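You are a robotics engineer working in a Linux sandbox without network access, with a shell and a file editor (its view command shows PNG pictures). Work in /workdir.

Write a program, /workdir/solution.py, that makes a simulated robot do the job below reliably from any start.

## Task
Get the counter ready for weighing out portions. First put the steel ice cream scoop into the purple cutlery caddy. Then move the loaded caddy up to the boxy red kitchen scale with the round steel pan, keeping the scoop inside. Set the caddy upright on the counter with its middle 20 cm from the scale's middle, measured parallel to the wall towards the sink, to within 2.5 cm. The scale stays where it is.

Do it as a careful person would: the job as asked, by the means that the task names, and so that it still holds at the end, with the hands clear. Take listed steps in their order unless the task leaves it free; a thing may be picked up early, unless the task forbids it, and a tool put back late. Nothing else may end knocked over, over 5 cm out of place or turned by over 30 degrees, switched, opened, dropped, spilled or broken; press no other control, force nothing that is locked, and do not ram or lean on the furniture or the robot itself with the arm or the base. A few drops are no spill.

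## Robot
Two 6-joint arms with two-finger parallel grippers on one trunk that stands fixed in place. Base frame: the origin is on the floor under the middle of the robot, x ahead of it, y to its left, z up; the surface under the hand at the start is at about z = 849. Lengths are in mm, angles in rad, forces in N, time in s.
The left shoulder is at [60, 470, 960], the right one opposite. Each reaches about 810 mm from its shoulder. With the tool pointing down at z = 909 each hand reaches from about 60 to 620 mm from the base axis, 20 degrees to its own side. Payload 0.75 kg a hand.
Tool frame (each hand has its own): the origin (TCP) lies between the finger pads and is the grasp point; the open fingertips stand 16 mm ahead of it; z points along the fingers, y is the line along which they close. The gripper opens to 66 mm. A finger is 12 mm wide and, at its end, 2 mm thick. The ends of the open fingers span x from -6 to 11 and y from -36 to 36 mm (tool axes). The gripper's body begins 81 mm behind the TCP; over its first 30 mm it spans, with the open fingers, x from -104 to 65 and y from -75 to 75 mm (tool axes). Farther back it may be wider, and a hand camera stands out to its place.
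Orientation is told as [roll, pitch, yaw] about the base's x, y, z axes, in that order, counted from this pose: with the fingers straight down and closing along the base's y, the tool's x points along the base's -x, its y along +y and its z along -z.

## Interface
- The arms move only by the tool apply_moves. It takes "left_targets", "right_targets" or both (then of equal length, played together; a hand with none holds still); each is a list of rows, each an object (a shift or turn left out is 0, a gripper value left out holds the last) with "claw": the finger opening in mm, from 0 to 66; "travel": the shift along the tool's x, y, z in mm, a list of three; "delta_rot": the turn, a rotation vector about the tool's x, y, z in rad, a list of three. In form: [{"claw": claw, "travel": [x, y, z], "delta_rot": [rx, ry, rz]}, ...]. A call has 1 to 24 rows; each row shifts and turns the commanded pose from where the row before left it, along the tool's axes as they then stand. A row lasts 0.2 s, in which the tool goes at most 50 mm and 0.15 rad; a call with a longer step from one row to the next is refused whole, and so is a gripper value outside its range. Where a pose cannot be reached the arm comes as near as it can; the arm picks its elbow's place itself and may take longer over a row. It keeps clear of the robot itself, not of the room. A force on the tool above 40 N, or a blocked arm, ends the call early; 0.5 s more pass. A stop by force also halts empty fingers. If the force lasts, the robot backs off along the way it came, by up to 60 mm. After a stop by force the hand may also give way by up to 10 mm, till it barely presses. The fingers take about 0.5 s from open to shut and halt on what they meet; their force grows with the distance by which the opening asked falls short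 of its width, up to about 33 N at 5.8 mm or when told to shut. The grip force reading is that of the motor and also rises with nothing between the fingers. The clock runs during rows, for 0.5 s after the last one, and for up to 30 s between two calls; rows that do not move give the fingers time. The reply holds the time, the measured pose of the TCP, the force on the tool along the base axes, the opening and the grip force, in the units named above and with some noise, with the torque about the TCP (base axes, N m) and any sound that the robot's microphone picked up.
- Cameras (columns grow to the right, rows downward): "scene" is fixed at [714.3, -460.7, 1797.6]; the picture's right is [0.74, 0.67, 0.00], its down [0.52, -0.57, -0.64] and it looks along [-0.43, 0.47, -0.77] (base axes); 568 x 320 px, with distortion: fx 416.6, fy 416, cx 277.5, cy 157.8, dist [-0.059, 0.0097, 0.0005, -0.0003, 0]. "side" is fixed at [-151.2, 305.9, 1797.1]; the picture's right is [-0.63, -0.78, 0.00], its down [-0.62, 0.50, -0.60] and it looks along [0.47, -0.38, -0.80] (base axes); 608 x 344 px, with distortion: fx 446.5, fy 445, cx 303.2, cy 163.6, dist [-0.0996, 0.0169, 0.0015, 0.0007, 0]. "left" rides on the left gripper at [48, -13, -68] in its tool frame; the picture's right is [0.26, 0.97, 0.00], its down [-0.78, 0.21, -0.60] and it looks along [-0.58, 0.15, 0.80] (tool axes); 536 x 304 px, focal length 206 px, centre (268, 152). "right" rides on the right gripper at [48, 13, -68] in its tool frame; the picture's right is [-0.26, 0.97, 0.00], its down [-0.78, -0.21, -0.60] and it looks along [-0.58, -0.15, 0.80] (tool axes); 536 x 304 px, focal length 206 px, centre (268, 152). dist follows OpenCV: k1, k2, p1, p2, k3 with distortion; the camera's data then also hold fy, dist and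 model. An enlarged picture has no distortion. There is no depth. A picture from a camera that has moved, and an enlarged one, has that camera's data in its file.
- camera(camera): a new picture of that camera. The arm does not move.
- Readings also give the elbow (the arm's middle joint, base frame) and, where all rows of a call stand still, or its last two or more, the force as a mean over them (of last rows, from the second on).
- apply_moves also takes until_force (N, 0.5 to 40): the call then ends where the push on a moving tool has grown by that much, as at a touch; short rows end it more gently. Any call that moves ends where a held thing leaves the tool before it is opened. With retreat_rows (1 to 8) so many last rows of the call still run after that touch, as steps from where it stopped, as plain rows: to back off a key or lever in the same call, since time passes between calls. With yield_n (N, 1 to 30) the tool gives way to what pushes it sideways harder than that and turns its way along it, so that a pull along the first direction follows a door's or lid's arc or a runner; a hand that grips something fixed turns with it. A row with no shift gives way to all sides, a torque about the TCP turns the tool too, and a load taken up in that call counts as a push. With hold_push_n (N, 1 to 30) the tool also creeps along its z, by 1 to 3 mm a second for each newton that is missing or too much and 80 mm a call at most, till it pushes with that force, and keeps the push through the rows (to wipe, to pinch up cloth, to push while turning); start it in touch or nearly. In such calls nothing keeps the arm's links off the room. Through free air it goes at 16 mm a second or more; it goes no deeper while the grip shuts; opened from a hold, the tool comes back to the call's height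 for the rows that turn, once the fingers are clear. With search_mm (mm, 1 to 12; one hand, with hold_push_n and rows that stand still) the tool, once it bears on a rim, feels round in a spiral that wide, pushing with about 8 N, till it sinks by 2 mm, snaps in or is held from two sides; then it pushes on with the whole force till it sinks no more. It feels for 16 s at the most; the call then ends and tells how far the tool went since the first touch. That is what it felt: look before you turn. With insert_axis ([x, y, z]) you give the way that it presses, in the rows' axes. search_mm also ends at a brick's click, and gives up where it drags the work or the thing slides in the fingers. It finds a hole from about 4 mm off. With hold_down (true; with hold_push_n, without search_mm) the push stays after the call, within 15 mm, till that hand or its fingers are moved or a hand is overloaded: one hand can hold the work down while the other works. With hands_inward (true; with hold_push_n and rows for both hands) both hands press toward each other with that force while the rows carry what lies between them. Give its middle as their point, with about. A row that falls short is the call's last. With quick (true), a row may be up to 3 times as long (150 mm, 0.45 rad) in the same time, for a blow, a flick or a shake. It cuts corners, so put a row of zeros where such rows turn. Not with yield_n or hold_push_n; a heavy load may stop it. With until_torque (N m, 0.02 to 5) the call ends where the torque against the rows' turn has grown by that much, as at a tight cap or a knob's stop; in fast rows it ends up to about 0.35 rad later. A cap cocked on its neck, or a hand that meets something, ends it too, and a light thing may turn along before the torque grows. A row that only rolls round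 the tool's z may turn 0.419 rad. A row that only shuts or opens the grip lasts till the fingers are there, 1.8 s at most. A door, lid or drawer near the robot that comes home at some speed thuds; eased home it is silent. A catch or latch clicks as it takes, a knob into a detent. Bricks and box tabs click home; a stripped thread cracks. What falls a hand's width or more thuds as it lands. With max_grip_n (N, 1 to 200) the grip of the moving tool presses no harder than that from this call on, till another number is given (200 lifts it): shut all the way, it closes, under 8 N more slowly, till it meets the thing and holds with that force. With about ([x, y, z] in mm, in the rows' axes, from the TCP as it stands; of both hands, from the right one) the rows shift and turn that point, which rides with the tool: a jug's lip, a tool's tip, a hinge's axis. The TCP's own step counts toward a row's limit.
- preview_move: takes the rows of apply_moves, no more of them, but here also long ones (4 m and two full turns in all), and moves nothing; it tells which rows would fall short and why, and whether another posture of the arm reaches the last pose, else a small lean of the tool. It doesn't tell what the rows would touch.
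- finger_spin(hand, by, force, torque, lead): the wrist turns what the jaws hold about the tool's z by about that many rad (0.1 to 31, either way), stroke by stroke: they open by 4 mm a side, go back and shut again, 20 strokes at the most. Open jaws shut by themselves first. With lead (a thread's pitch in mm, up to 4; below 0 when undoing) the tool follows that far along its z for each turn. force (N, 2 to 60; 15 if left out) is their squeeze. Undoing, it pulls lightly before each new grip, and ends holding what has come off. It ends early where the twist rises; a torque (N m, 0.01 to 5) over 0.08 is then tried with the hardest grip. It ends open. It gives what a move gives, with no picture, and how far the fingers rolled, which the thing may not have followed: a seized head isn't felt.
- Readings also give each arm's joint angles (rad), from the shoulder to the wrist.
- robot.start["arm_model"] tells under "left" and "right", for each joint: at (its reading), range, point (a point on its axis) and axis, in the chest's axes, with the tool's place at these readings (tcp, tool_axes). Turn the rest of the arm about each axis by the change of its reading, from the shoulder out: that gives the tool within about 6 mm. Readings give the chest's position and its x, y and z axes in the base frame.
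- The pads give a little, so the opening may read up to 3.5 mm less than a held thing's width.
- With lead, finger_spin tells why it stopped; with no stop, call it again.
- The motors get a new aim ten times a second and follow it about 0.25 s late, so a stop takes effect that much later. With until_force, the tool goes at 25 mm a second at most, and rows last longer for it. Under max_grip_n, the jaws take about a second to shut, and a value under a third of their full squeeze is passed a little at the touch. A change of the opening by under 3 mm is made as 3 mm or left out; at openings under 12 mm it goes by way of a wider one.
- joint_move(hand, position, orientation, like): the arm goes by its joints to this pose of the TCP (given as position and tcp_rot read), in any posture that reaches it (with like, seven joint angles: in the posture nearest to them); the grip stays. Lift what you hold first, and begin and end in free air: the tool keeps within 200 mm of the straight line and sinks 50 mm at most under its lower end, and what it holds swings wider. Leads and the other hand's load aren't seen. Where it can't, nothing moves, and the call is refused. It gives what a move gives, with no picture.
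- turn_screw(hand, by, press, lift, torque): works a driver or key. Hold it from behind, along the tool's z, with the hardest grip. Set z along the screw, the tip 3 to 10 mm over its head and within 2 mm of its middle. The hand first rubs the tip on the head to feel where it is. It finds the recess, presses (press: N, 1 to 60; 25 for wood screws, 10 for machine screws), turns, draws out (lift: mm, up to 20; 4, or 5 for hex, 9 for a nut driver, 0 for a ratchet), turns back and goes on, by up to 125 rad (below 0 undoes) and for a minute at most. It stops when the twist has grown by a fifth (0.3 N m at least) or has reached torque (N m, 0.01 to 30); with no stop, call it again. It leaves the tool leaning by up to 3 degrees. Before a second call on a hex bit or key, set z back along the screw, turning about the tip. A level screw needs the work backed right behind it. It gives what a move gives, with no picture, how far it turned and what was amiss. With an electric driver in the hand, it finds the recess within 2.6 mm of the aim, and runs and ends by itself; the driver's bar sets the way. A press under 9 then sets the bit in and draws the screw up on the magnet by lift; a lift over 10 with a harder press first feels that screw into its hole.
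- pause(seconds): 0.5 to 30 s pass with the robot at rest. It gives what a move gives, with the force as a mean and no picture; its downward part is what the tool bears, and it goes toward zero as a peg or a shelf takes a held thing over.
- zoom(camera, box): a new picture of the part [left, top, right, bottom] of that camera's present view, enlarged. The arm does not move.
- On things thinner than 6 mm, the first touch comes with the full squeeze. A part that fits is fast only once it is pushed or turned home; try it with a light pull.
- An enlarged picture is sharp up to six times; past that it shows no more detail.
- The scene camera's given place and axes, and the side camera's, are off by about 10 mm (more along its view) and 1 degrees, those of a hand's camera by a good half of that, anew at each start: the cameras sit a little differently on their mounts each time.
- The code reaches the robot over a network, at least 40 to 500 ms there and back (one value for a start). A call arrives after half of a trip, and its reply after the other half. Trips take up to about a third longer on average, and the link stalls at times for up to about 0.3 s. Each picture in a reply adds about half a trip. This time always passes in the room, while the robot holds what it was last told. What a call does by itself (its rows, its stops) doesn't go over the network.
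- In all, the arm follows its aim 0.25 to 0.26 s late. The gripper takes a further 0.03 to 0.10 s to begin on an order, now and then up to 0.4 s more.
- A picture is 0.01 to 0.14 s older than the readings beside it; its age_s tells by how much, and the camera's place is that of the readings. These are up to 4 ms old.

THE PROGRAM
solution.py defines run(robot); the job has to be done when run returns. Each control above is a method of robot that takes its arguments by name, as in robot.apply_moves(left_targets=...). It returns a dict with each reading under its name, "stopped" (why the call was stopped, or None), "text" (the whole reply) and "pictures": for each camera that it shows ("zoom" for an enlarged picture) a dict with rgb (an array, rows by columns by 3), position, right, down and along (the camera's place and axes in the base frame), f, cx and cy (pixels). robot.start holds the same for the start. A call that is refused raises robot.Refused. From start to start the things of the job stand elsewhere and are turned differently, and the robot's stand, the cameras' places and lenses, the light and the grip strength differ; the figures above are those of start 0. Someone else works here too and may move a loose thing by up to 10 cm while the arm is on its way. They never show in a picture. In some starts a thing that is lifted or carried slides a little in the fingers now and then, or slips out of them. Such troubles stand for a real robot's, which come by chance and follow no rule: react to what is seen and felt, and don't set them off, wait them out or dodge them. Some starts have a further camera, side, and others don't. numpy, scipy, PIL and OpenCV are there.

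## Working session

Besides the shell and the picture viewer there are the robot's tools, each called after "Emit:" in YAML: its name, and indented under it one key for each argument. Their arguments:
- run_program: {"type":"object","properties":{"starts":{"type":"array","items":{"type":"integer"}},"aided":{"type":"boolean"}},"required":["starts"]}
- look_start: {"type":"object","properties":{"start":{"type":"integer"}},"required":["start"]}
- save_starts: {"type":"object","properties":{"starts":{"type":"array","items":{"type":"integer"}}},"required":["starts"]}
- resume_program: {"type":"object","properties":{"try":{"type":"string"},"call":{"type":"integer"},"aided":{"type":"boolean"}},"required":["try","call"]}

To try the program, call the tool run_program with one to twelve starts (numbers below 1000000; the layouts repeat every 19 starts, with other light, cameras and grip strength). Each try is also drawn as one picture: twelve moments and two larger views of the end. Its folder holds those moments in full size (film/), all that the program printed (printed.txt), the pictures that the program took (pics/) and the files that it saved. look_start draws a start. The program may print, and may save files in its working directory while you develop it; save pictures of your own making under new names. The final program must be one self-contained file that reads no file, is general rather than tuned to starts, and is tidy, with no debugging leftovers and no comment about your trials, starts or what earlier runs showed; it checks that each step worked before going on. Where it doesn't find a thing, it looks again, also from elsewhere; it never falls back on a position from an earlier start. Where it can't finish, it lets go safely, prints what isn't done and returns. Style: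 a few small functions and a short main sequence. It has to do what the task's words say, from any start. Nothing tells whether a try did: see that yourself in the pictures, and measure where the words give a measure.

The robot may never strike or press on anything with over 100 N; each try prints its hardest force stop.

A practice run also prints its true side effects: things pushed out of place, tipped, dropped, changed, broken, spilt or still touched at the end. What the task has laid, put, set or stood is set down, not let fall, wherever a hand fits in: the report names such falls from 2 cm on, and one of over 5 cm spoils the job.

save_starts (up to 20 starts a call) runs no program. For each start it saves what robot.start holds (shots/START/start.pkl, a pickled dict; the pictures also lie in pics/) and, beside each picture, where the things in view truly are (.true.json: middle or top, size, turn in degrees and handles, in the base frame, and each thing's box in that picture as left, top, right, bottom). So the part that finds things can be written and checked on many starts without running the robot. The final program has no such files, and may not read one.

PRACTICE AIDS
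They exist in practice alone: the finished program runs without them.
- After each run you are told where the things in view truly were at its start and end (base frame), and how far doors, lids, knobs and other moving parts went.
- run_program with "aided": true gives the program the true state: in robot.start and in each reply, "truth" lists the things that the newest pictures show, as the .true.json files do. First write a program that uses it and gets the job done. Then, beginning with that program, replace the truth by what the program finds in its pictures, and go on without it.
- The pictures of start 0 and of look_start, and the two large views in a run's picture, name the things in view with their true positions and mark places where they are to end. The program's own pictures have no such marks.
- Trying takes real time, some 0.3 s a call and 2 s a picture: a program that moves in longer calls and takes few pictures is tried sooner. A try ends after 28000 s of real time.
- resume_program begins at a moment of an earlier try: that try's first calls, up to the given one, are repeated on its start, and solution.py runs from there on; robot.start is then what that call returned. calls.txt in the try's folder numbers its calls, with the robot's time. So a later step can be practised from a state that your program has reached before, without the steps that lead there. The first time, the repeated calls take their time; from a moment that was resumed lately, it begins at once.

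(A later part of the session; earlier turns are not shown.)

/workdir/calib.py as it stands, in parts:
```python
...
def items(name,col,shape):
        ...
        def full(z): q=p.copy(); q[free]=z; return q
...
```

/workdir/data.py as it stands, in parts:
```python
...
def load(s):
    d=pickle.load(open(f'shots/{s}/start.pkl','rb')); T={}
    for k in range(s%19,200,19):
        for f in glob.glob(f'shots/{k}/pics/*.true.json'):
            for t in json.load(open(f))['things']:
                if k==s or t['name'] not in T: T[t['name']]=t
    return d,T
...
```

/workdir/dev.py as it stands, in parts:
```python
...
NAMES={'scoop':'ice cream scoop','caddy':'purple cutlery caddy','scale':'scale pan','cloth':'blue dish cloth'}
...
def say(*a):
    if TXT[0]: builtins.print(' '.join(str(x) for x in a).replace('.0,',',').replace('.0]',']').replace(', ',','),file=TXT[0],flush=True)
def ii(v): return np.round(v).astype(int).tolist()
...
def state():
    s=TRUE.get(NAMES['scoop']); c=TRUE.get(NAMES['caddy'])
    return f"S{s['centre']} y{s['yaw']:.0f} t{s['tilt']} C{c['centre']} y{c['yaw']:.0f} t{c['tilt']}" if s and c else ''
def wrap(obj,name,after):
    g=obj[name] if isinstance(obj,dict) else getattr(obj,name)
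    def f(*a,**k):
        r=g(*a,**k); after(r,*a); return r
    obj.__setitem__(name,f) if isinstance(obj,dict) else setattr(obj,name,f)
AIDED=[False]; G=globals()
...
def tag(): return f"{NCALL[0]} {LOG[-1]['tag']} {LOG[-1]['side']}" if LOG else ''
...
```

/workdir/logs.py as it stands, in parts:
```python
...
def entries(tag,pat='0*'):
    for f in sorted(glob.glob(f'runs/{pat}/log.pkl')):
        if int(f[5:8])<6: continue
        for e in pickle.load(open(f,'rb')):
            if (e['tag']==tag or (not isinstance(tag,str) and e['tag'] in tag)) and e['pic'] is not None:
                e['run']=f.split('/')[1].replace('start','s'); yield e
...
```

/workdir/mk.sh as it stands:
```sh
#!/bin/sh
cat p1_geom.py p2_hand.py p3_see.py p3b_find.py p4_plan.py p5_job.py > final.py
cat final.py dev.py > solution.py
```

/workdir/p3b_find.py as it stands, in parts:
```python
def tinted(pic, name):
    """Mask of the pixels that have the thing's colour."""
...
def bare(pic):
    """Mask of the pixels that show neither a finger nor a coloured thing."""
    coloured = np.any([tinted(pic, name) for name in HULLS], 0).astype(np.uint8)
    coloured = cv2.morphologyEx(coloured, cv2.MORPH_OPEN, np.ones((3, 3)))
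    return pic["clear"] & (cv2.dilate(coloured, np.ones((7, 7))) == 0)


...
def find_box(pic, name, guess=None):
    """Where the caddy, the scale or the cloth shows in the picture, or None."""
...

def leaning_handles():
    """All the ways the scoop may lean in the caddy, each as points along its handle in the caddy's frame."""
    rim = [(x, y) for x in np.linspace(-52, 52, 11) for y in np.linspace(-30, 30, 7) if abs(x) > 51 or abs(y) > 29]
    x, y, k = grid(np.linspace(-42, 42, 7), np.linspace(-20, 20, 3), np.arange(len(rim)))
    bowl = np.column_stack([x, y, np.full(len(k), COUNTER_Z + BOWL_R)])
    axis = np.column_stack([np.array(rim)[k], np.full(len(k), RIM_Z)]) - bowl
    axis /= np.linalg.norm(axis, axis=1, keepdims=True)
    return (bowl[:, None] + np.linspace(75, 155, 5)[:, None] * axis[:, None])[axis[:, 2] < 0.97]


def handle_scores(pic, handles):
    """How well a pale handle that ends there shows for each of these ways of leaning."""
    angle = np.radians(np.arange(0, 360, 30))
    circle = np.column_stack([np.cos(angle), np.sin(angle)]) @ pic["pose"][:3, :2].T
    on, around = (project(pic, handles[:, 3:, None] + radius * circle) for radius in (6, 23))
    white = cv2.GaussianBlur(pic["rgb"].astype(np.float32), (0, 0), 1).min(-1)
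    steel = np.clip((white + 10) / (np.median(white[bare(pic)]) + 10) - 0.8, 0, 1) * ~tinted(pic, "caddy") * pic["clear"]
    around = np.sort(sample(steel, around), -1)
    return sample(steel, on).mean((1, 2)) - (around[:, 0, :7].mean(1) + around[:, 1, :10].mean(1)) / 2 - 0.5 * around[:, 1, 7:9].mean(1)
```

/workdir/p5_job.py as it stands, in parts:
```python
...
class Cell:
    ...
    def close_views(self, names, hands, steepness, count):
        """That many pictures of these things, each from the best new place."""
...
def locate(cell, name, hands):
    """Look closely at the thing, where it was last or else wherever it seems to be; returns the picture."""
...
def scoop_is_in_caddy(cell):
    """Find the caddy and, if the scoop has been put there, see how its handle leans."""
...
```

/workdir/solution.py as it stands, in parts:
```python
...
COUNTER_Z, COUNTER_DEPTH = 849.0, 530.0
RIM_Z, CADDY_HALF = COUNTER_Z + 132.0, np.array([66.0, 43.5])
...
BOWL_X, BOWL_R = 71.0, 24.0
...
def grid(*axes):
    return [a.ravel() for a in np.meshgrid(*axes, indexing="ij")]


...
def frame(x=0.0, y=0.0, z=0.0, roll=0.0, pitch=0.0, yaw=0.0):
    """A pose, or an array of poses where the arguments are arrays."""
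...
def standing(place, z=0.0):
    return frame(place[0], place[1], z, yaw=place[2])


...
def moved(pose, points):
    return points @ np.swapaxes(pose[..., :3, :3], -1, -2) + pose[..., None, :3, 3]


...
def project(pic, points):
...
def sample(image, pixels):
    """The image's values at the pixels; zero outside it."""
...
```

```bash
cd /workdir; cat p5_job.py; cat dev.py
```

```text
# ---------------------------------------------------------------- the counter

class Cell:
    """The two hands and what is known of the counter."""

    def __init__(self, robot):
        self.robot = robot
        self.hands = [Hand(robot, "left"), Hand(robot, "right")]
        self.places = {}
        self.edge = None      # x of the counter's front edge
        self.filled = False   # whether the scoop has been let go in the caddy
        self.handle = None    # points of the scoop's handle in the caddy's frame, when last seen there

    def other(self, hand):
        return self.hands[hand is self.hands[0]]

    def handle_solids(self):
        points = [] if self.handle is None else moved(standing(self.places["caddy"]), self.handle)
        return [solid((x, y, 0), 13, 13, z - 13, z + 13, 13) for x, y, z in points]

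    def solids(self, without=None):
        """What the arms have to keep clear of; the counter comes first."""
        solids = [solid((0, 0, 0), 2000, 2000, 0, COUNTER_Z - 15), solid((-100, 0, 0), 290, 600, 0, 915)]
        if self.edge is not None:
            solids.append(solid((self.edge + COUNTER_DEPTH + 200, 0, 0), 200, 2000, 0, 2000))
        if "cloth" in self.places:
            drainer = self.places["cloth"] * [1, 1, 0] + [45, 10, 0]
            solids += [solid(drainer, 195, 192, 0, 1045, 30), solid(drainer + [25, 0, 0], 170, 192, 0, 1135, 30)]
        if "scale" in self.places:
            scale = self.places["scale"]
            solids += [solid(scale, 80, 80, 0, 1020, 10), solid(scale, 102, 102, 1025, 1062, 102)]
        if "caddy" in self.places and without != "caddy":
            solids += [solid(self.places["caddy"], *(CADDY_HALF + 1.5), 0, RIM_Z, 8)] + self.handle_solids()[-1:]
        return solids

    def is_free(self, xs, ys):
        """Which points of this grid are open counter."""
        points = np.stack(np.broadcast_arrays(xs[:, None], ys, AXIS_Z), -1)
        return (xs[:, None] > self.edge + 6) & (clearance(points[..., None, :], 0, self.solids()[1:]) > -25)

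    def go(self, hand, tool):
        other = self.other(hand)
        elbow, wrist, pose = other.links(other.joints(other.pose())[0])
        parts = ((elbow, 50), ((elbow + wrist) / 2, 60), (wrist, 60), ((wrist + pose[:3, 3]) / 2, 95), (pose[:3, 3], 45))
        hand.swing(tool, self.solids() + [solid((x, y, 0), r, r, z - r, z + r, r) for (x, y, z), r in parts])

    def park(self, hand, inward=0.7, tilt=0.55):
        """Hold the hand high and near its shoulder, turned inward and tilted forward by these angles."""
        side = -np.sign(hand.shoulder[1])
        pose = frame(*(hand.shoulder + [190, side * 120 * inward, 235]), pitch=-tilt, yaw=side * inward) @ DOWN
        if np.linalg.norm(hand.aim - pose) > 2:
            self.go(hand, pose)

    def overviews(self, hands):
        """Pictures of the counter from one place after another."""
        for view in ((0.7, 0.55), None, (0.0, 0.85), (0.0, 0.4), (0.6, 0.2), (1.1, 0.6)):
            for hand in hands if view else ():
                self.park(self.other(hand))
                self.park(hand, *view)
                yield hand.picture()
            for camera in () if view else sorted(set(self.robot.start["pictures"]) - {"left", "right"}):
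                for hand in self.hands:
                    self.park(hand)
                yield prepared(self.robot.camera(camera=camera)["pictures"][camera], camera)

    def close_views(self, names, hands, steepness, count):
        """That many pictures of these things, each from the best new place."""
        options = [(hand, *view_poses(self, hand, names, steepness)) for hand in hands]
        for _ in range(count):
            for hand, tools, merit in options:
                merit[np.linalg.norm((tools - hand.pose())[:, :3, 3], axis=1) < 90] -= 100
            hand, tools, merit = max(options, key=lambda option: option[2].max())
            if merit.max() > -np.inf:
                self.park(self.other(hand))
                self.go(hand, tools[merit.argmax()])
                yield hand.picture()


def spot(cell, pic, name, close):
    """The thing's place if the picture shows it well enough, else None."""
    if name != "scoop":
        seen = find_box(pic, name)
        return seen.place if seen and seen.share > 0.6 and seen.cost < 45 else None
    if close:
        score, place = find_scoop(pic, cell.is_free, cell.places["scoop"], (130, 130, np.pi), 2, 0.85)
    else:
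        score, place = find_scoop(pic, cell.is_free, (cell.edge + 240, -60, 0), (240, 440, np.pi), 3)
    return place if score > (0.5 if close else 0.38) else None


def survey(cell):
    """Find roughly the counter's edge and the things that stand on it."""
    edges = []
    for pic in cell.overviews(cell.hands):
        edges += filter(None, [find_edge(pic)])
        for name in set(HULLS) - set(cell.places):
            place = spot(cell, pic, name, False)
            if place is not None:
                cell.places[name] = place
        if len(edges) >= 3 and set(HULLS) <= set(cell.places):
            break
    if not (edges and {"caddy", "scale"} <= set(cell.places)):
        raise Mishap("the counter's edge, the caddy or the scale wasn't found")
    cell.edge = np.median(edges)


def locate(cell, name, hands):
    """Look closely at the thing, where it was last or else wherever it seems to be; returns the picture."""
    for place in chain([cell.places.get(name)], (spot(cell, pic, name, False) for pic in cell.overviews(hands))):
        if place is not None:
            cell.places[name] = place
            for pic in cell.close_views([name], hands, 0.8 if name == "scale" else 1.25, 1):
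                place = spot(cell, pic, name, True)
                if place is not None:
                    cell.places[name] = place
                    return pic
    raise Mishap("the %s wasn't found" % name)


def scoop_is_in_caddy(cell):
    """Find the caddy and, if the scoop has been put there, see how its handle leans."""
    first = locate(cell, "caddy", cell.hands)
    cell.handle = None
    for pic in chain([first], cell.close_views(["caddy"], cell.hands, 1.0, 3)) if cell.filled else ():
        seen = find_box(pic, "caddy", cell.places["caddy"])
        score, handle = find_handle(pic, seen.place) if seen else (0, None)
        if score > 0.35:
            cell.handle = handle
            return True
    return False


def way_to_goal(cell):
    """The shift that the caddy still needs, from pictures that show it together with the scale."""
    names, shifts = ["caddy", "scale"], []
    nearest = min(cell.hands, key=lambda hand: abs(hand.shoulder[1] - cell.places["scale"][1]))
    for pic in cell.close_views(names, [nearest], 0.85, 4):
        seen = [find_box(pic, name) for name in names]
        if all(s and s.share > 0.6 and s.cost < 45 for s in seen):
            outlines = {name: s.outline for name, s in zip(names, seen)}
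            caddy, scale = fit_boxes(pic, outlines, [s.place for s in seen], [200, 200, 0.5])[1]
            cell.places["scale"] = scale
            shift = (scale - caddy)[:2] + GOAL_OFFSET
            for earlier in shifts:
                if np.linalg.norm(shift - earlier) < 12:
                    return (shift + earlier) / 2
            shifts.append(shift)
    if shifts:
        return np.median(shifts, axis=0)
    locate(cell, "scale", cell.hands)
    return (cell.places["scale"] - cell.places["caddy"])[:2] + GOAL_OFFSET


# ---------------------------------------------------------------- the job

def pick_scoop(cell, hand, grip):
    """Take the scoop by its handle and lift it; returns the pose in which it lay."""
    scoop = standing(cell.places["scoop"], AXIS_Z)
    cell.park(cell.other(hand))
    cell.go(hand, backed(scoop @ grip, 70, 1.2))
    hand.settle(backed(scoop @ grip, 70, 1.2), 6)
    score, place = find_scoop(hand.picture(), cell.is_free, cell.places["scoop"], (32, 32, 0.16), 1.5, 0.5)
    if score < 0.45:
        raise Mishap("the scoop no longer lies where it was seen")
    scoop = scoop @ frame(y=(np.linalg.inv(scoop) @ standing(place, AXIS_Z) @ grip - grip)[1, 3])
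    hand.settle(raised(scoop @ grip, 45), 8)
    hand.claw(56)
    if hand.touch_down(scoop @ grip) > 16:
        raise Mishap("the fingers didn't get down to the scoop")
    hand.claw(0)
    if not 15 < hand.width() < 33:
        raise Mishap("the fingers didn't close on the scoop's handle")
    swung = [frame(grip[0, 3], pitch=angle) @ frame(-grip[0, 3]) for angle in (0, 0.25, 0.5)]
    hand.front = np.vstack([fingers(30)] + [carried(SCOOP_BODY, np.linalg.inv(pose) @ grip) for pose in swung])
    hand.settle(raised(scoop @ grip, 70), 15)
    return scoop


def lay_scoop(cell, hand, grip, spot):
    cell.go(hand, raised(spot @ grip, 70))
    hand.settle(raised(spot @ grip, 50), 8)
    hand.touch_down(spot @ grip)
    cell.places["scoop"] = place_of(spot)
    hand.release(50)


def aim_scoop(cell, hand, grip):
    """Bring the bowl over the middle of the caddy, going by what the hand sees; returns the way in."""
    held, checked = grip, False
    for _ in range(7):
        (ways,), (merit,) = ways_in(cell, hand, held[None])
        if merit.max() == -np.inf:
            raise Mishap("the scoop can't be put into the caddy with this grip")
        turning = np.linalg.norm((ways[:, 0] - hand.pose())[:, :3, :3], axis=(1, 2))
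        way = ways[(merit - checked * 40 * turning).argmax()]
        bowl = moved(np.stack([hand.pose(), way[0]]) @ np.linalg.inv(held), SCOOP_BODY[-1:, :3])
        if checked and np.linalg.norm((bowl[0] - bowl[1])[0, :2]) < 7 and turning.min() < 0.3:
            return way
        cell.go(hand, way[0])
        hand.settle(way[0])
        pic = hand.picture()
        score, held = find_held_scoop(pic, hand.pose(), grip)
        if score < 0.25:
            raise Mishap("the scoop's bowl doesn't show in the hand")
        hand.front = np.vstack([fingers(30), carried(SCOOP_BODY, held)])
        seen = find_box(pic, "caddy", cell.places["caddy"])
        checked = bool(seen) and seen.cost < 30
        if checked:
            cell.places["caddy"] = seen.place
        else:
            locate(cell, "caddy", [cell.other(hand)])
            cell.park(cell.other(hand))
    raise Mishap("the scoop couldn't be brought over the caddy")


def insert_scoop(cell, hand, grip):
    above, halfway, bottom = aim_scoop(cell, hand, grip)
    hand.nudge(raised(above, -20))
    hand.nudge(halfway)
    if hand.touch_down(bottom) > 35:
        hand.settle(above, 10)
        raise Mishap("the scoop didn't go down into the caddy")
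    hand.claw(45)
    cell.filled, hand.front = True, fingers(OPEN)
    clear = raised(hand.pose(), 20)
    hand.settle(clear, 8)
    hand.settle(raised(clear, 15) @ frame(z=-60), 12)
    hand.claw(OPEN)


def fetch_scoop(cell):
    """Put the scoop into the caddy, or first lay it where it can be gripped for that."""
    pic = locate(cell, "scoop", cell.hands)
    hand, grip, spot = plan_scoop(cell)
    if pic["camera"] != hand.side:
        locate(cell, "scoop", [hand])
        hand, grip, spot = plan_scoop(cell)
    origin = pick_scoop(cell, hand, grip)
    try:
        if spot is None:
            insert_scoop(cell, hand, grip)
        else:
            lay_scoop(cell, hand, grip, spot)
    except Mishap:
        if 15 < hand.width() < 33:
            lay_scoop(cell, hand, grip, origin)
        raise


def move_caddy(cell, shift):
    """Pinch a wall of the caddy, carry it by shift and set it down."""
    hand, opened, shut, end = plan_caddy(cell, shift)
    before = cell.places["caddy"]
    cell.park(cell.other(hand))
    cell.go(hand, backed(standing(before) @ opened))
    hand.settle(backed(standing(before) @ opened), 6)
    seen = find_box(hand.picture(), "caddy", before)
    if not seen or seen.cost > 35 or np.linalg.norm((seen.place - before) * [1, 1, 200]) > 40:
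        raise Mishap("the caddy no longer stands where it was seen")
    tool, end = standing(seen.place) @ opened, end + (seen.place - before) * [1, 1, 0]
    hand.claw(PINCH)
    for height in (45, 20, 0):
        hand.settle(backed(tool, height), 5)
    hand.claw(0)
    if not 0.8 < hand.width() < 8:
        raise Mishap("the fingers didn't close on the caddy's wall")
    start = place_of(tool @ np.linalg.inv(shut))
    for pose in carry_path(start, end, int(np.linalg.norm((end - start)[:2]) / 50) + 3):
        hand.settle(pose @ shut, 7)
        cell.places["caddy"] = place_of(pose)
    hand.settle(pose @ shut, 3)
    hand.touch_down(standing(end) @ shut)
    hand.release(36)


def let_go(cell):
    """After a mishap: set down what a hand still holds, open it and lift it clear."""
    for hand in cell.hands:
        if 0.8 < hand.width() < 33:
            hand.touch_down(raised(hand.pose(), -20))
        if hand.width() < OPEN - 4:
            hand.release(max(36, hand.width()) if hand.width() > 0.8 else 0)


def run(robot):
    cell = Cell(robot)
    undone = "The scoop isn't in the caddy, and the caddy isn't at the scale."
    for _ in range(14):
        try:
            let_go(cell)
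            if cell.edge is None:
                survey(cell)
                locate(cell, "scale", cell.hands)
            if not scoop_is_in_caddy(cell):
                fetch_scoop(cell)
                continue
            shift = way_to_goal(cell)
            undone = "The loaded caddy isn't at its place by the scale."
            if np.linalg.norm(shift) < 15:
                undone = None
                break
            move_caddy(cell, shift)
        except (Mishap, robot.Refused) as trouble:
            print("Trying again:", trouble)
    let_go(cell)
    for hand in cell.hands:
        cell.park(hand)
    print(undone or "Done.")


# ======== development wrapper
import pickle, time, traceback, inspect, io, builtins
LOG=[]; TRUE={}; NCALL=[0]; CELL=[]; FORCES=[]; LAST={}
NAMES={'scoop':'ice cream scoop','caddy':'purple cutlery caddy','scale':'scale pan','cloth':'blue dish cloth'}
TXT=[None]
def say(*a):
    if TXT[0]: builtins.print(' '.join(str(x) for x in a).replace('.0,',',').replace('.0]',']').replace(', ',','),file=TXT[0],flush=True)
def ii(v): return np.round(v).astype(int).tolist()
def where():
    n=[f.function for f in inspect.stack(0)]
    for k in('aim_scoop','way_to_goal','survey','locate','scoop_is_in_caddy','pick_scoop','move_caddy','lay_scoop','insert_scoop','let_go','run'):
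        if k in n:
            if k=='locate' or (k=='aim_scoop' and 'locate' in n): return ('over ' if 'overviews' in n else 'look ')+[f.frame.f_locals['name'] for f in inspect.stack(0) if f.function=='locate'][0]
            return k
class Spy:
    def __init__(s,r): s.r=r; s.start=r.start; s.Refused=r.Refused; s.take(r.start)
    def take(s,res):
        for t in res.get('truth',[]): TRUE[t['name']]=t
    def __getattr__(s,n):
        def f(**k):
            try: res=getattr(s.r,n)(**k)
            except s.Refused as e: say(NCALL[0],'REFUSED',n,str(e)[:150]); raise
            NCALL[0]+=1; s.take(res)
            if res['stopped']: say(NCALL[0],'STOP',res['stopped'][:90],res['left_contact_force'],res['right_contact_force'])
            if n=='apply_moves':
                sd='left' if 'left_targets' in k else 'right'; FORCES.append((res[sd+'_joint angles'],res[sd+'_contact_force'],res['stopped']))
                for key in res:
                    if any(w in key for w in('sound','heard','short','reach')): say(NCALL[0],where(),key[:30],str(res[key])[:90])
            if n=='camera':
                c=k['camera']; h=[h for h in CELL[0].hands if h.side==c]
                LOG.append(dict(tag=where(),side=c,pic=res['pictures'][c],T=dict(TRUE),call=NCALL[0],places=dict(CELL[0].places),skew=np.zeros(3),edge=CELL[0].edge))
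            return res
        return f
def true_place(n):
    t=TRUE.get(NAMES[n]); return None if t is None else np.array([*t['centre'][:2],np.radians(t.get('yaw',0))])
def err(n,p):
    t=true_place(n) if AIDED[0] else None
    if p is None: return None
    if t is None: return ii(p*[1,1,57.3])
    per={'scoop':360,'caddy':180}.get(n,90); return 'e',ii(np.r_[(p-t)[:2],(np.degrees(p[2]-t[2])+per/2)%per-per/2])
def state():
    s=TRUE.get(NAMES['scoop']); c=TRUE.get(NAMES['caddy'])
    return f"S{s['centre']} y{s['yaw']:.0f} t{s['tilt']} C{c['centre']} y{c['yaw']:.0f} t{c['tilt']}" if s and c else ''
def wrap(obj,name,after):
    g=obj[name] if isinstance(obj,dict) else getattr(obj,name)
    def f(*a,**k):
        r=g(*a,**k); after(r,*a); return r
    obj.__setitem__(name,f) if isinstance(obj,dict) else setattr(obj,name,f)
AIDED=[False]; G=globals()
def _pic(r,h): LOG[-1].update(skew=h.skew,pose=rotated(h.pose(),-h.skew),width=h.width())
def _claw(r,h,o):
    if o!=OPEN: say(NCALL[0],where(),h.side[0],'claw',round(o),f"w{h.width()}",ii(h.pose()[:3,3]),f"lag{h.pose()[2,3]-h.aim[2,3]:.0f}",state())
def tag(): return f"{NCALL[0]} {LOG[-1]['tag']} {LOG[-1]['side']}" if LOG else ''
def _box(r,pic,name,guess=None):
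    if r is not None and LOG[-1]['tag'] not in('way_to_goal','survey') or r is None and LOG[-1]['tag']!='survey': say(tag(),name,r and (err(name,r.place),f"sh{r.share:.2f} c{r.cost:.0f}"))
def _held(r,pic,tool,grip):
    LOG[-1]['grip']=grip; rel=r[1]@np.linalg.inv(grip); x=''
    if AIDED[0]:
        t=TRUE[NAMES['scoop']]; c=np.array(t['centre']); u=c-t['handles'][0]; x=('bowl-caddy',ii((c+71*u/np.linalg.norm(u)-TRUE[NAMES['caddy']]['centre'])[:2]))
    say(tag(),f"held {r[0]:.2f} swing {np.degrees(np.arctan2(rel[2,0],rel[0,0])):.0f}",x)
def _fit(r,pic,o,*a):
    if len(o)==2: say(tag(),'pair',ii((r[1][1]-r[1][0])[:2]+GOAL_OFFSET),f"c{r[0]:.0f}",('true',ii((true_place('scale')-true_place('caddy'))[:2]+GOAL_OFFSET)) if AIDED[0] else '')
def _grip(g): return ii(g[:3,3]),np.round(g[:3,2],2).tolist(),'x',ii(g[:3,0])
def instrument():
    wrap(Hand,'picture',_pic); wrap(Hand,'claw',_claw); wrap(Cell,'__init__',lambda r,c,rb:CELL.append(c))
    wrap(Hand,'touch_down',lambda r,h,g:LAST.update(td=r) or say(NCALL[0],where(),f"touch {r:.0f}"))
    wrap(G,'find_box',_box); wrap(G,'find_held_scoop',_held); wrap(G,'fit_boxes',_fit)
    wrap(G,'find_scoop',lambda r,*a:say(tag(),f"scoop {r[0]:.2f}",err('scoop',r[1])))
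    wrap(G,'find_handle',lambda r,*a:say(tag(),f"handle {r[0]:.2f}",ii(r[1][-1]),state()))
    wrap(G,'survey',lambda r,c:say(NCALL[0],'survey edge',c.edge,*[(n,err(n,p)) for n,p in c.places.items()]))
    wrap(G,'plan_scoop',lambda r,c:say('plan',r[0].side,*_grip(r[1]),None if r[2] is None else np.round(r[2][:2,[3,0]],1).tolist()))
    wrap(G,'plan_caddy',lambda r,c,s:say('plan',r[0].side,*_grip(r[1]),'twisted'*(not np.allclose(r[1],r[2])),ii((r[3]-c.places['caddy'])*[1,1,57.3])))
    G['print']=lambda *a:say(NCALL[0],'PRINT',*a)
real_run=run
def run(robot):
    TXT[0]=open('log.txt','w'); AIDED[0]='truth' in robot.start; instrument()
    try: real_run(Spy(robot))
    except Exception: say(traceback.format_exc()); builtins.print('CRASH')
    pickle.dump(LOG,open('log.pkl','wb')); pickle.dump(FORCES,open('forces.pkl','wb'))
```

```bash
cd /workdir; cat t21.py t22.py t16.py t20.py t19.py show.py logs.py; ls runs v
```

```text
from t16 import *
import sys
def true_handle(e):
    t=e['T'][NAMES['scoop']]; c=np.array(t['centre']); u=np.array(t['handles'][0])-c; u/=np.linalg.norm(u); return c+84*u
def collect(pat='0*'):
    out=[]; n={}
    for e,pic in pics(('look caddy','scoop_is_in_caddy','look loaded'),pat):
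        z=e['T'][NAMES['scoop']]['centre'][2]; loaded=900<z<960; key=(e['run'],loaded); n[key]=n.get(key,0)+1
        if n[key]>(6 if loaded else 3): continue
        s=find_box(pic,'caddy')
        if s and s.share>0.6: out.append((e['run'],e['call'],loaded,pic,s.place,true_handle(e)-[*place(e,'caddy')[:2],0]))
    return out
if __name__=='__main__': pickle.dump(collect(),open('v/handles.pkl','wb'))
from solution import *
D=pickle.load(open('v/handles.pkl','rb')); H=leaning_handles()
def parts(pic,handles,R=23,beyond_=182):
    angle=np.radians(np.arange(0,360,30)); circle=np.column_stack([np.cos(angle),np.sin(angle)])@pic["pose"][:3,:2].T
    white=cv2.GaussianBlur(pic["rgb"].astype(np.float32),(0,0),1).min(-1)
    steel=np.clip((white+10)/(np.median(white[bare(pic)])+10)-0.8,0,1)*~tinted(pic,"caddy")*pic["clear"]
    S=lambda P,r:sample(steel,project(pic,P[:,:,None]+r*circle))
    on=S(handles[:,3:],6).mean((1,2)); ar=np.sort(S(handles[:,3:],21),-1)
    tip=handles[:,4:]+(handles[:,4:]-handles[:,3:4])*1.35
    return dict(old=on-ar[...,:10].mean((1,2)),tip=on-ar[...,:10].mean((1,2))-0.4*S(tip,4).mean((1,2)),new=handle_scores(pic,handles),
      three=S(handles[:,2:],6).mean((1,2))-ar[...,:10].mean((1,2))-0.4*S(tip,4).mean((1,2)))
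R={}
for run,call,loaded,pic,p,t in D:
    Hs=moved(standing(p),H)
    for k,sc in parts(pic,Hs).items(): R.setdefault(k,[]).append((loaded,sc.max(),np.linalg.norm(Hs[sc.argmax(),-1]-[*p[:2],0]-t)))
for k,r in R.items():
    r=np.array(r); L=r[r[:,0]>0]; print(k,'empty',np.sort(r[r[:,0]==0,1])[-5:].round(2),'\n  loaded',np.sort(L[:,1]).round(2),'\n  err',np.sort(L[L[:,1]>.35,2]).astype(int))
from viz import sheet
r=np.array(R['three']); idx=list(np.argsort(-r[:,1]*(r[:,0]==0))[:5])+[i for i in np.argsort(r[:,1]) if r[i,0]][:15]; ims=[]
for i in idx:
    run,call,loaded,pic,p,t=D[i]; Hs=moved(standing(p),H); sc=parts(pic,Hs)['three']; k=2.4
    im=cv2.resize(np.uint8(255*(pic['rgb']/255.)**0.7),None,fx=k,fy=k)
    for u,v in project(pic,Hs[sc.argmax()]): cv2.circle(im,(int(u*k),int(v*k)),2,(255,255,0),-1)
    u,v=project(pic,np.array([[*p[:2],950]]))[0]*k; im=cv2.getRectSubPix(im,(320,320),(u,v)); cv2.putText(im,f"{run} {call} {'L' if loaded else 'E'} {sc.max():.2f}",(5,15),0,0.5,(0,255,255),1); ims.append(im)
sheet(ims,5,'v/a.png')
from logs import *; from solution import *; from t5 import OX; from viz import sheet
def pics(tags,pat='0*'):
    for e in entries(tags,pat):
        p=prepared(e['pic'],e['side'],e.get('width',66)<40); yield e,(skewed(p,e['skew']) if e['side'] in('left','right') else p)
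if __name__=='__main__':
  ims=[]; n={}
  for e,pic in pics(('survey','over scoop','over scale','park')):
    n[e['run']]=n.get(e['run'],0)+1
    if n[e['run']]>5: continue
    true=258+OX[int(e['run'].split('s')[1])%19]; r=find_edge(pic)
    print(e['run'],e['call'],e['side'],None if r is None else r-true,end=' | ')
    if r is not None and abs(r-true)>22 or e['call']<5 and r is None:
        xs,ys=np.arange(150,700,2.),np.arange(-600,500,2.); im=top_view(pic,pic['rgb']*bare(pic)[...,None],xs,ys,COUNTER_Z); cv2.putText(im,f"{e['run']} {e['call']} {r} {true}",(5,260),0,0.5,(255,255,0),1); ims.append(im)
  sheet(ims[:9],3,'v/a.png')
from t16 import *
import sys
want=dict(a.split(':') for a in sys.argv[1:]); ims=[]
for e,pic in pics('aim_scoop'):
    if str(e['call']) not in want.get(e['run'],'').split(','): continue
    s=find_box(pic,'caddy',e['places']['caddy']); k=3
    im=cv2.resize(np.uint8(255*(pic['rgb']/255.)**0.7),None,fx=k,fy=k,interpolation=cv2.INTER_LINEAR)
    def draw(p,c): cv2.polylines(im,[cv2.convexHull(np.int32((project(pic,moved(standing(p),HULLS['caddy']))+.5)*k))],True,c,1)
    draw(place(e,'caddy'),(0,255,0))
    if s:
        draw(s.place,(255,255,0))
        for u,v in s.outline: cv2.circle(im,(int((u+.5)*k),int((v+.5)*k)),1,(0,255,255),-1)
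    cs=cv2.findContours(pic['clear'].astype(np.uint8),0,1)[0]; cv2.polylines(im,[c*k for c in cs],True,(255,0,0),1)
    x0=170 if e['side']=='left' else 536-170-150
    im=im[120*k:,x0*k:(x0+150)*k].copy(); cv2.putText(im,f"{e['run']} {e['call']} c{s and round(s.cost)}",(5,15),0,0.5,(255,255,0),1); ims.append(im)
sheet(ims,4,'v/a.png')
from t5 import *
rng=np.random.default_rng(1)
def rand_handle():
    while True:
        k=rng.random(); sx,sy=rng.choice([-1,1],2)
        rim=np.array([52*sx,30*sy,981.]) if k<.6 else np.array([52*sx,rng.uniform(-30,30),981]) if k<.85 else np.array([rng.uniform(-52,52),30*sy,981])
        b=np.array([rng.uniform(-42,42),rng.uniform(-20,20),873]); u=rim-b; u/=np.linalg.norm(u)
        if u[2]<0.93: return b+np.linspace(75,155,5)[:,None]*u
if __name__=='__main__':
  for s in map(int,sys.argv[2:]):
    cell=mkcell(s); c0=cell.places['caddy'].copy(); out=[]
    for k in range(14):
        cell.handle=rand_handle(); cell.places['caddy']=c0+rng.uniform(-1,1,3)*[1,1,0.004]*float(sys.argv[1]); o=''
        for step in range(4):
            shift=(cell.places['scale']-cell.places['caddy'])[:2]+GOAL_OFFSET
            if np.linalg.norm(shift)<5: break
            try:
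                r=plan_caddy(cell,shift); hand,grip,end=r[0],r[1],r[-1]; cell.places['caddy']=cell.places['caddy']+end if len(r)==3 else end; o+=hand.side[0]+('t' if len(r)==4 and not np.allclose(r[1],r[2]) else '')
            except Mishap: o+='FAIL'; break
        out.append(o)
    print(s,*out,flush=True)
import sys,pickle,glob
from viz import *
ims=[]
for a in sys.argv[2:]:
    run,calls=a.split(':'); n,s=run.split('_'); L=pickle.load(open(f'runs/{int(n):03d}_start{s}/log.pkl','rb'))
    for c in calls.split(','):
        e=[e for e in L if e['call']==int(c)][0]
        im=cv2.resize(e['pic']['rgb'],(536,304)); cv2.putText(im,f"{run} {c} {e['tag']} {e['side']}",(5,298),0,0.5,(255,255,0),1); ims.append(im)
sheet(ims,int(sys.argv[1]),'v/a.png')
import pickle,glob,numpy as np
NAMES={'scoop':'ice cream scoop','caddy':'purple cutlery caddy','scale':'scale pan','cloth':'blue dish cloth'}
def entries(tag,pat='0*'):
    for f in sorted(glob.glob(f'runs/{pat}/log.pkl')):
        if int(f[5:8])<6: continue
        for e in pickle.load(open(f,'rb')):
            if (e['tag']==tag or (not isinstance(tag,str) and e['tag'] in tag)) and e['pic'] is not None:
                e['run']=f.split('/')[1].replace('start','s'); yield e
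def place(e,n):
    t=e['T'][NAMES[n]]; return np.array([*t['centre'][:2],np.radians(t.get('yaw',0))])
runs:
002_start0
003_start13
003_start18
003_start7
004_start1
006_start0
006_start4
007_start0
008_start0
008_start1
008_start14
008_start17
008_start6
008_start8
009_start0
009_start1
010_start2
010_start3
010_start4
010_start5
010_start6
010_start7
011_start0
012_start2
012_start3
012_start5
012_start6

v:
a.png
b.png
c.png
c.txt
d.png
handles.pkl
t5.txt
```

```bash
cd /workdir; python - <<'E'
import re
s=open('p3b_find.py').read()
i=s.index('def leaning_handles')
s=s[:i]+'''def leaning_handles():
    """All the ways the scoop may lean in the caddy, each as points along its handle in the caddy's frame."""
    rim = np.array([(x, y) for x in np.linspace(-52, 52, 11) for y in np.linspace(-30, 30, 7) if abs(x) > 51 or abs(y) > 29])
    rim = np.vstack([rim, rim * [1.12, 1.2]])
    x, y, k = grid(np.linspace(-42, 42, 7), np.linspace(-20, 20, 3), np.arange(len(rim)))
    bowl = np.column_stack([x, y, np.full(len(k), COUNTER_Z + BOWL_R)])
    axis = np.column_stack([rim[k], np.full(len(k), RIM_Z)]) - bowl
    axis /= np.linalg.norm(axis, axis=1, keepdims=True)
    return (bowl[:, None] + np.linspace(75, 155, 5)[:, None] * axis[:, None])[axis[:, 2] < 0.97]


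def handle_scores(pic, handles):
    """For each way of leaning, how well a pale handle shows there, with nothing pale beside or beyond it."""
    white = cv2.GaussianBlur(pic["rgb"].astype(np.float32), (0, 0), 1).min(-1)
    steel = np.clip((white + 10) / (np.median(white[bare(pic)]) + 10) - 0.8, 0, 1) * ~tinted(pic, "caddy") * pic["clear"]
    angle = np.radians(np.arange(0, 360, 30))
    circle = np.column_stack([np.cos(angle), np.sin(angle)]) @ pic["pose"][:3, :2].T
    past_end = 2.35 * handles[:, 4:] - 1.35 * handles[:, 3:4]
    on, beside, past = (np.sort(sample(steel, project(pic, points[:, :, None] + radius * circle)), -1)
                        for points, radius in ((handles[:, 2:], 6), (handles[:, 3:], 21), (past_end, 4)))
    return on.mean((1, 2)) - beside[..., :10].mean((1, 2)) - 0.4 * past.mean((1, 2))
'''
open('p3b_find.py','w').write(s)
s=open('p5_job.py').read()
i=s.index('def scoop_is_in_caddy'); j=s.index('def way_to_goal')
s=s[:i]+'''def scoop_is_in_caddy(cell):
    """Find the caddy and, if the scoop has been put there, see from two sides or more how its handle leans."""
    cell.handle = None
    first = locate(cell, "caddy", cell.hands)
    handles, scores = leaning_handles(), []
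    for pic in chain([first], cell.close_views(["caddy"], cell.hands, 1.0, 3)) if cell.filled else ():
        seen = find_box(pic, "caddy", cell.places["caddy"])
        scores += [handle_scores(pic, moved(standing(seen.place), handles))] if seen else []
        if len(scores) > 1 and np.mean(scores, 0).max() > 0.5 - 0.05 * len(scores):
            cell.handle = handles[np.mean(scores, 0).argmax()]
            return True
    return False


'''+s[j:]
open('p5_job.py','w').write(s)
s=open('dev.py').read()
s=s.replace('''    wrap(G,'find_handle',lambda r,*a:say(tag(),f"handle {r[0]:.2f}",ii(r[1][-1]),state()))
''','''    wrap(G,'handle_scores',lambda r,p,h:say(tag(),f"handle {r.max():.2f}",ii(h[r.argmax(),-1])))
    wrap(G,'scoop_is_in_caddy',_in)
''').replace('def instrument():','''def _in(r,c):
    if not c.filled: return
    x=''
    if AIDED[0] and r:
        t=TRUE[NAMES['scoop']]; m=np.array(t['centre']); u=np.array(t['handles'][0])-m
        x=('herr',ii(moved(standing(c.places['caddy']),c.handle)[-1]-m-84*u/np.linalg.norm(u)),state())
    say(NCALL[0],'in caddy',r,ii(c.handle[-1]) if r else '',x)
def instrument():''')
open('dev.py','w').write(s)
E
./mk.sh; cat > t23.py <<'E'
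from solution import *
import itertools
D=pickle.load(open('v/handles.pkl','rb')); H=leaning_handles(); print(len(H))
G={}
for run,call,loaded,pic,p,t in D:
    G.setdefault((run,loaded,tuple(np.round(t/25))if loaded else 0),[]).append((call,pic,p,t))
for (run,loaded,_),L in G.items():
    S=[]
    for call,pic,p,t in L:
        p=p.copy(); p[2]=(p[2]-L[0][2][2]+np.pi/2)%np.pi-np.pi/2+L[0][2][2]
        S.append(handle_scores(pic,moved(standing(p),H)))
    o=[]
    for a,b in itertools.combinations(range(min(len(S),4)),2):
        m=(S[a]+S[b])/2; e=np.linalg.norm(moved(standing(L[0][2]*[0,0,1]),H[m.argmax()])[-1]-L[0][3]); o.append(f"{m.max():.2f}"+(f"/{e:.0f}" if loaded else ''))
    print(run,'L' if loaded else 'E',[round(float(s.max()),2) for s in S],o)
E
python t23.py
```

```text
1170
006_s0 E [0.12] []
006_s4 E [0.0, 0.0] ['0.00']
006_s4 L [0.36] []
008_s0 E [0.11] []
008_s0 L [0.72] []
008_s0 L [0.83, 0.78] ['0.80/2']
008_s1 E [0.01, 0.01] ['0.01']
008_s1 L [0.38] []
008_s1 L [0.13] []
008_s1 L [0.6] []
008_s14 E [0.09] []
008_s14 L [0.58, 0.33] ['0.46/20']
008_s17 E [0.03, 0.05, 0.0] ['0.04', '0.01', '0.03']
008_s6 E [0.0, 0.0] ['0.00']
008_s6 L [0.0, 0.45] ['0.23/9']
008_s6 L [0.0] []
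008_s8 E [0.0] []
008_s8 L [0.65, 0.45] ['0.51/29']
009_s0 E [0.07, 0.05, 0.06] ['0.04', '0.03', '0.04']
009_s0 L [0.84] []
009_s0 L [0.76] []
009_s1 E [0.03] []
009_s1 L [0.76] []
009_s1 L [0.78, 0.86] ['0.74/20']
010_s2 E [0.08, 0.06, 0.06] ['0.04', '0.05', '0.05']
010_s2 L [0.67, 0.2, 0.68, 0.18, 0.64, 0.21] ['0.33/14', '0.67/14', '0.33/14', '0.34/14', '0.19/107', '0.34/14']
010_s3 E [0.04, 0.03] ['0.02']
010_s3 L [0.02, 0.05, 0.73] ['0.03/63', '0.36/4', '0.36/4']
010_s3 L [0.05, 0.07, 0.33] ['0.06/77', '0.17/17', '0.17/17']
010_s4 E [0.0, 0.0, 0.01] ['0.00', '0.00', '0.01']
010_s4 L [0.69] []
010_s4 L [0.86] []
010_s5 E [0.33, 0.32, 0.34] ['0.30', '0.31', '0.31']
010_s6 E [0.18, 0.25, 0.06] ['0.17', '0.04', '0.07']
010_s7 E [0.05, 0.03] ['0.03']
010_s7 L [0.87] []
010_s7 L [0.59] []
012_s2 E [0.09, 0.06] ['0.03']
012_s2 L [0.68] []
012_s2 L [0.39] []
012_s2 L [0.65] []
012_s3 E [0.0] []
012_s3 L [0.51] []
012_s3 L [0.75] []
012_s5 E [0.44, 0.4] ['0.36']
012_s5 L [0.63] []
012_s5 L [0.63] []
012_s6 E [0.19, 0.08, 0.03] ['0.12', '0.10', '0.04']
```

```bash
cd /workdir; grep aim_scoop runs/012_start6/log.txt | head -24; python - <<'E'
from logs import *
import collections
d=collections.defaultdict(list)
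for e in entries('aim_scoop'): d[e['run']].append(e['call'])
for k,v in d.items(): print(k,v[:12])
E
```

```text
88 aim_scoop left held 0.53 swing -3 ('bowl-caddy',[-15,-2])
88 aim_scoop left caddy (('e',[-2,5,-2]),'sh0.12 c33')
105 aim_scoop left held 0.50 swing -3 ('bowl-caddy',[-6,-23])
105 aim_scoop left caddy (('e',[-1,7,-1]),'sh0.23 c41')
119 aim_scoop left held 0.46 swing -3 ('bowl-caddy',[-4,-22])
119 aim_scoop left caddy (('e',[-1,7,-1]),'sh0.25 c43')
132 aim_scoop left held 0.48 swing -3 ('bowl-caddy',[-3,-20])
132 aim_scoop left caddy (('e',[0,8,0]),'sh0.24 c45')
145 aim_scoop left held 0.48 swing -3 ('bowl-caddy',[-18,-28])
145 aim_scoop left caddy (('e',[18,-9,0]),'sh0.21 c60')
161 aim_scoop left held 0.47 swing -3 ('bowl-caddy',[-19,-29])
161 aim_scoop left caddy (('e',[16,-10,1]),'sh0.21 c60')
174 aim_scoop left held 0.46 swing -2 ('bowl-caddy',[-19,-32])
174 aim_scoop left caddy (('e',[15,-11,1]),'sh0.21 c62')
227 aim_scoop left held 0.47 swing -3 ('bowl-caddy',[-12,-7])
227 aim_scoop left caddy (('e',[4,8,-1]),'sh0.30 c40')
243 aim_scoop left held 0.58 swing -2 ('bowl-caddy',[-12,-25])
243 aim_scoop left caddy (('e',[12,-10,1]),'sh0.26 c58')
256 aim_scoop left held 0.45 swing -3 ('bowl-caddy',[-6,-6])
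256 aim_scoop left caddy (('e',[-2,4,-2]),'sh0.17 c38')
269 aim_scoop left held 0.43 swing -3 ('bowl-caddy',[-1,-11])
269 aim_scoop left caddy (('e',[-2,5,-2]),'sh0.18 c39')
282 aim_scoop left held 0.46 swing -3 ('bowl-caddy',[-2,-9])
282 aim_scoop left caddy (('e',[-2,5,-2]),'sh0.17 c37')
009_s0 [115, 120]
009_s1 [45, 48]
010_s2 [40, 105, 108, 111]
010_s3 [57, 60]
010_s4 [121, 125]
010_s6 [41, 50, 59, 68, 77, 87, 96, 138, 147, 156, 169, 181]
010_s7 [50]
012_s2 [80, 84, 90]
012_s3 [44]
012_s5 [86, 91]
012_s6 [88, 105, 119, 132, 145, 161, 174, 227, 243, 256, 269, 282]
```

```bash
cd /workdir; python - <<'E'
s=open('p5_job.py').read()
s=s.replace('''        if len(scores) > 1 and np.mean(scores, 0).max() > 0.5 - 0.05 * len(scores):
            cell.handle = handles[np.mean(scores, 0).argmax()]
            return True
''','''        if len(scores) > 1:
            best_two = np.sort(scores, 0)[-2:].mean(0)
            if best_two.max() > 0.5 - 0.05 * len(scores):
                cell.handle = handles[best_two.argmax()]
                return True
''')
open('p5_job.py','w').write(s)
E
./mk.sh; python t20.py 012_s6:88,105,145,256 010_s6:41,50 009_s0:120 009_s1:48 010_s2:111 010_s3:60 012_s2:90 012_s5:91
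```

```text
(no output)
```

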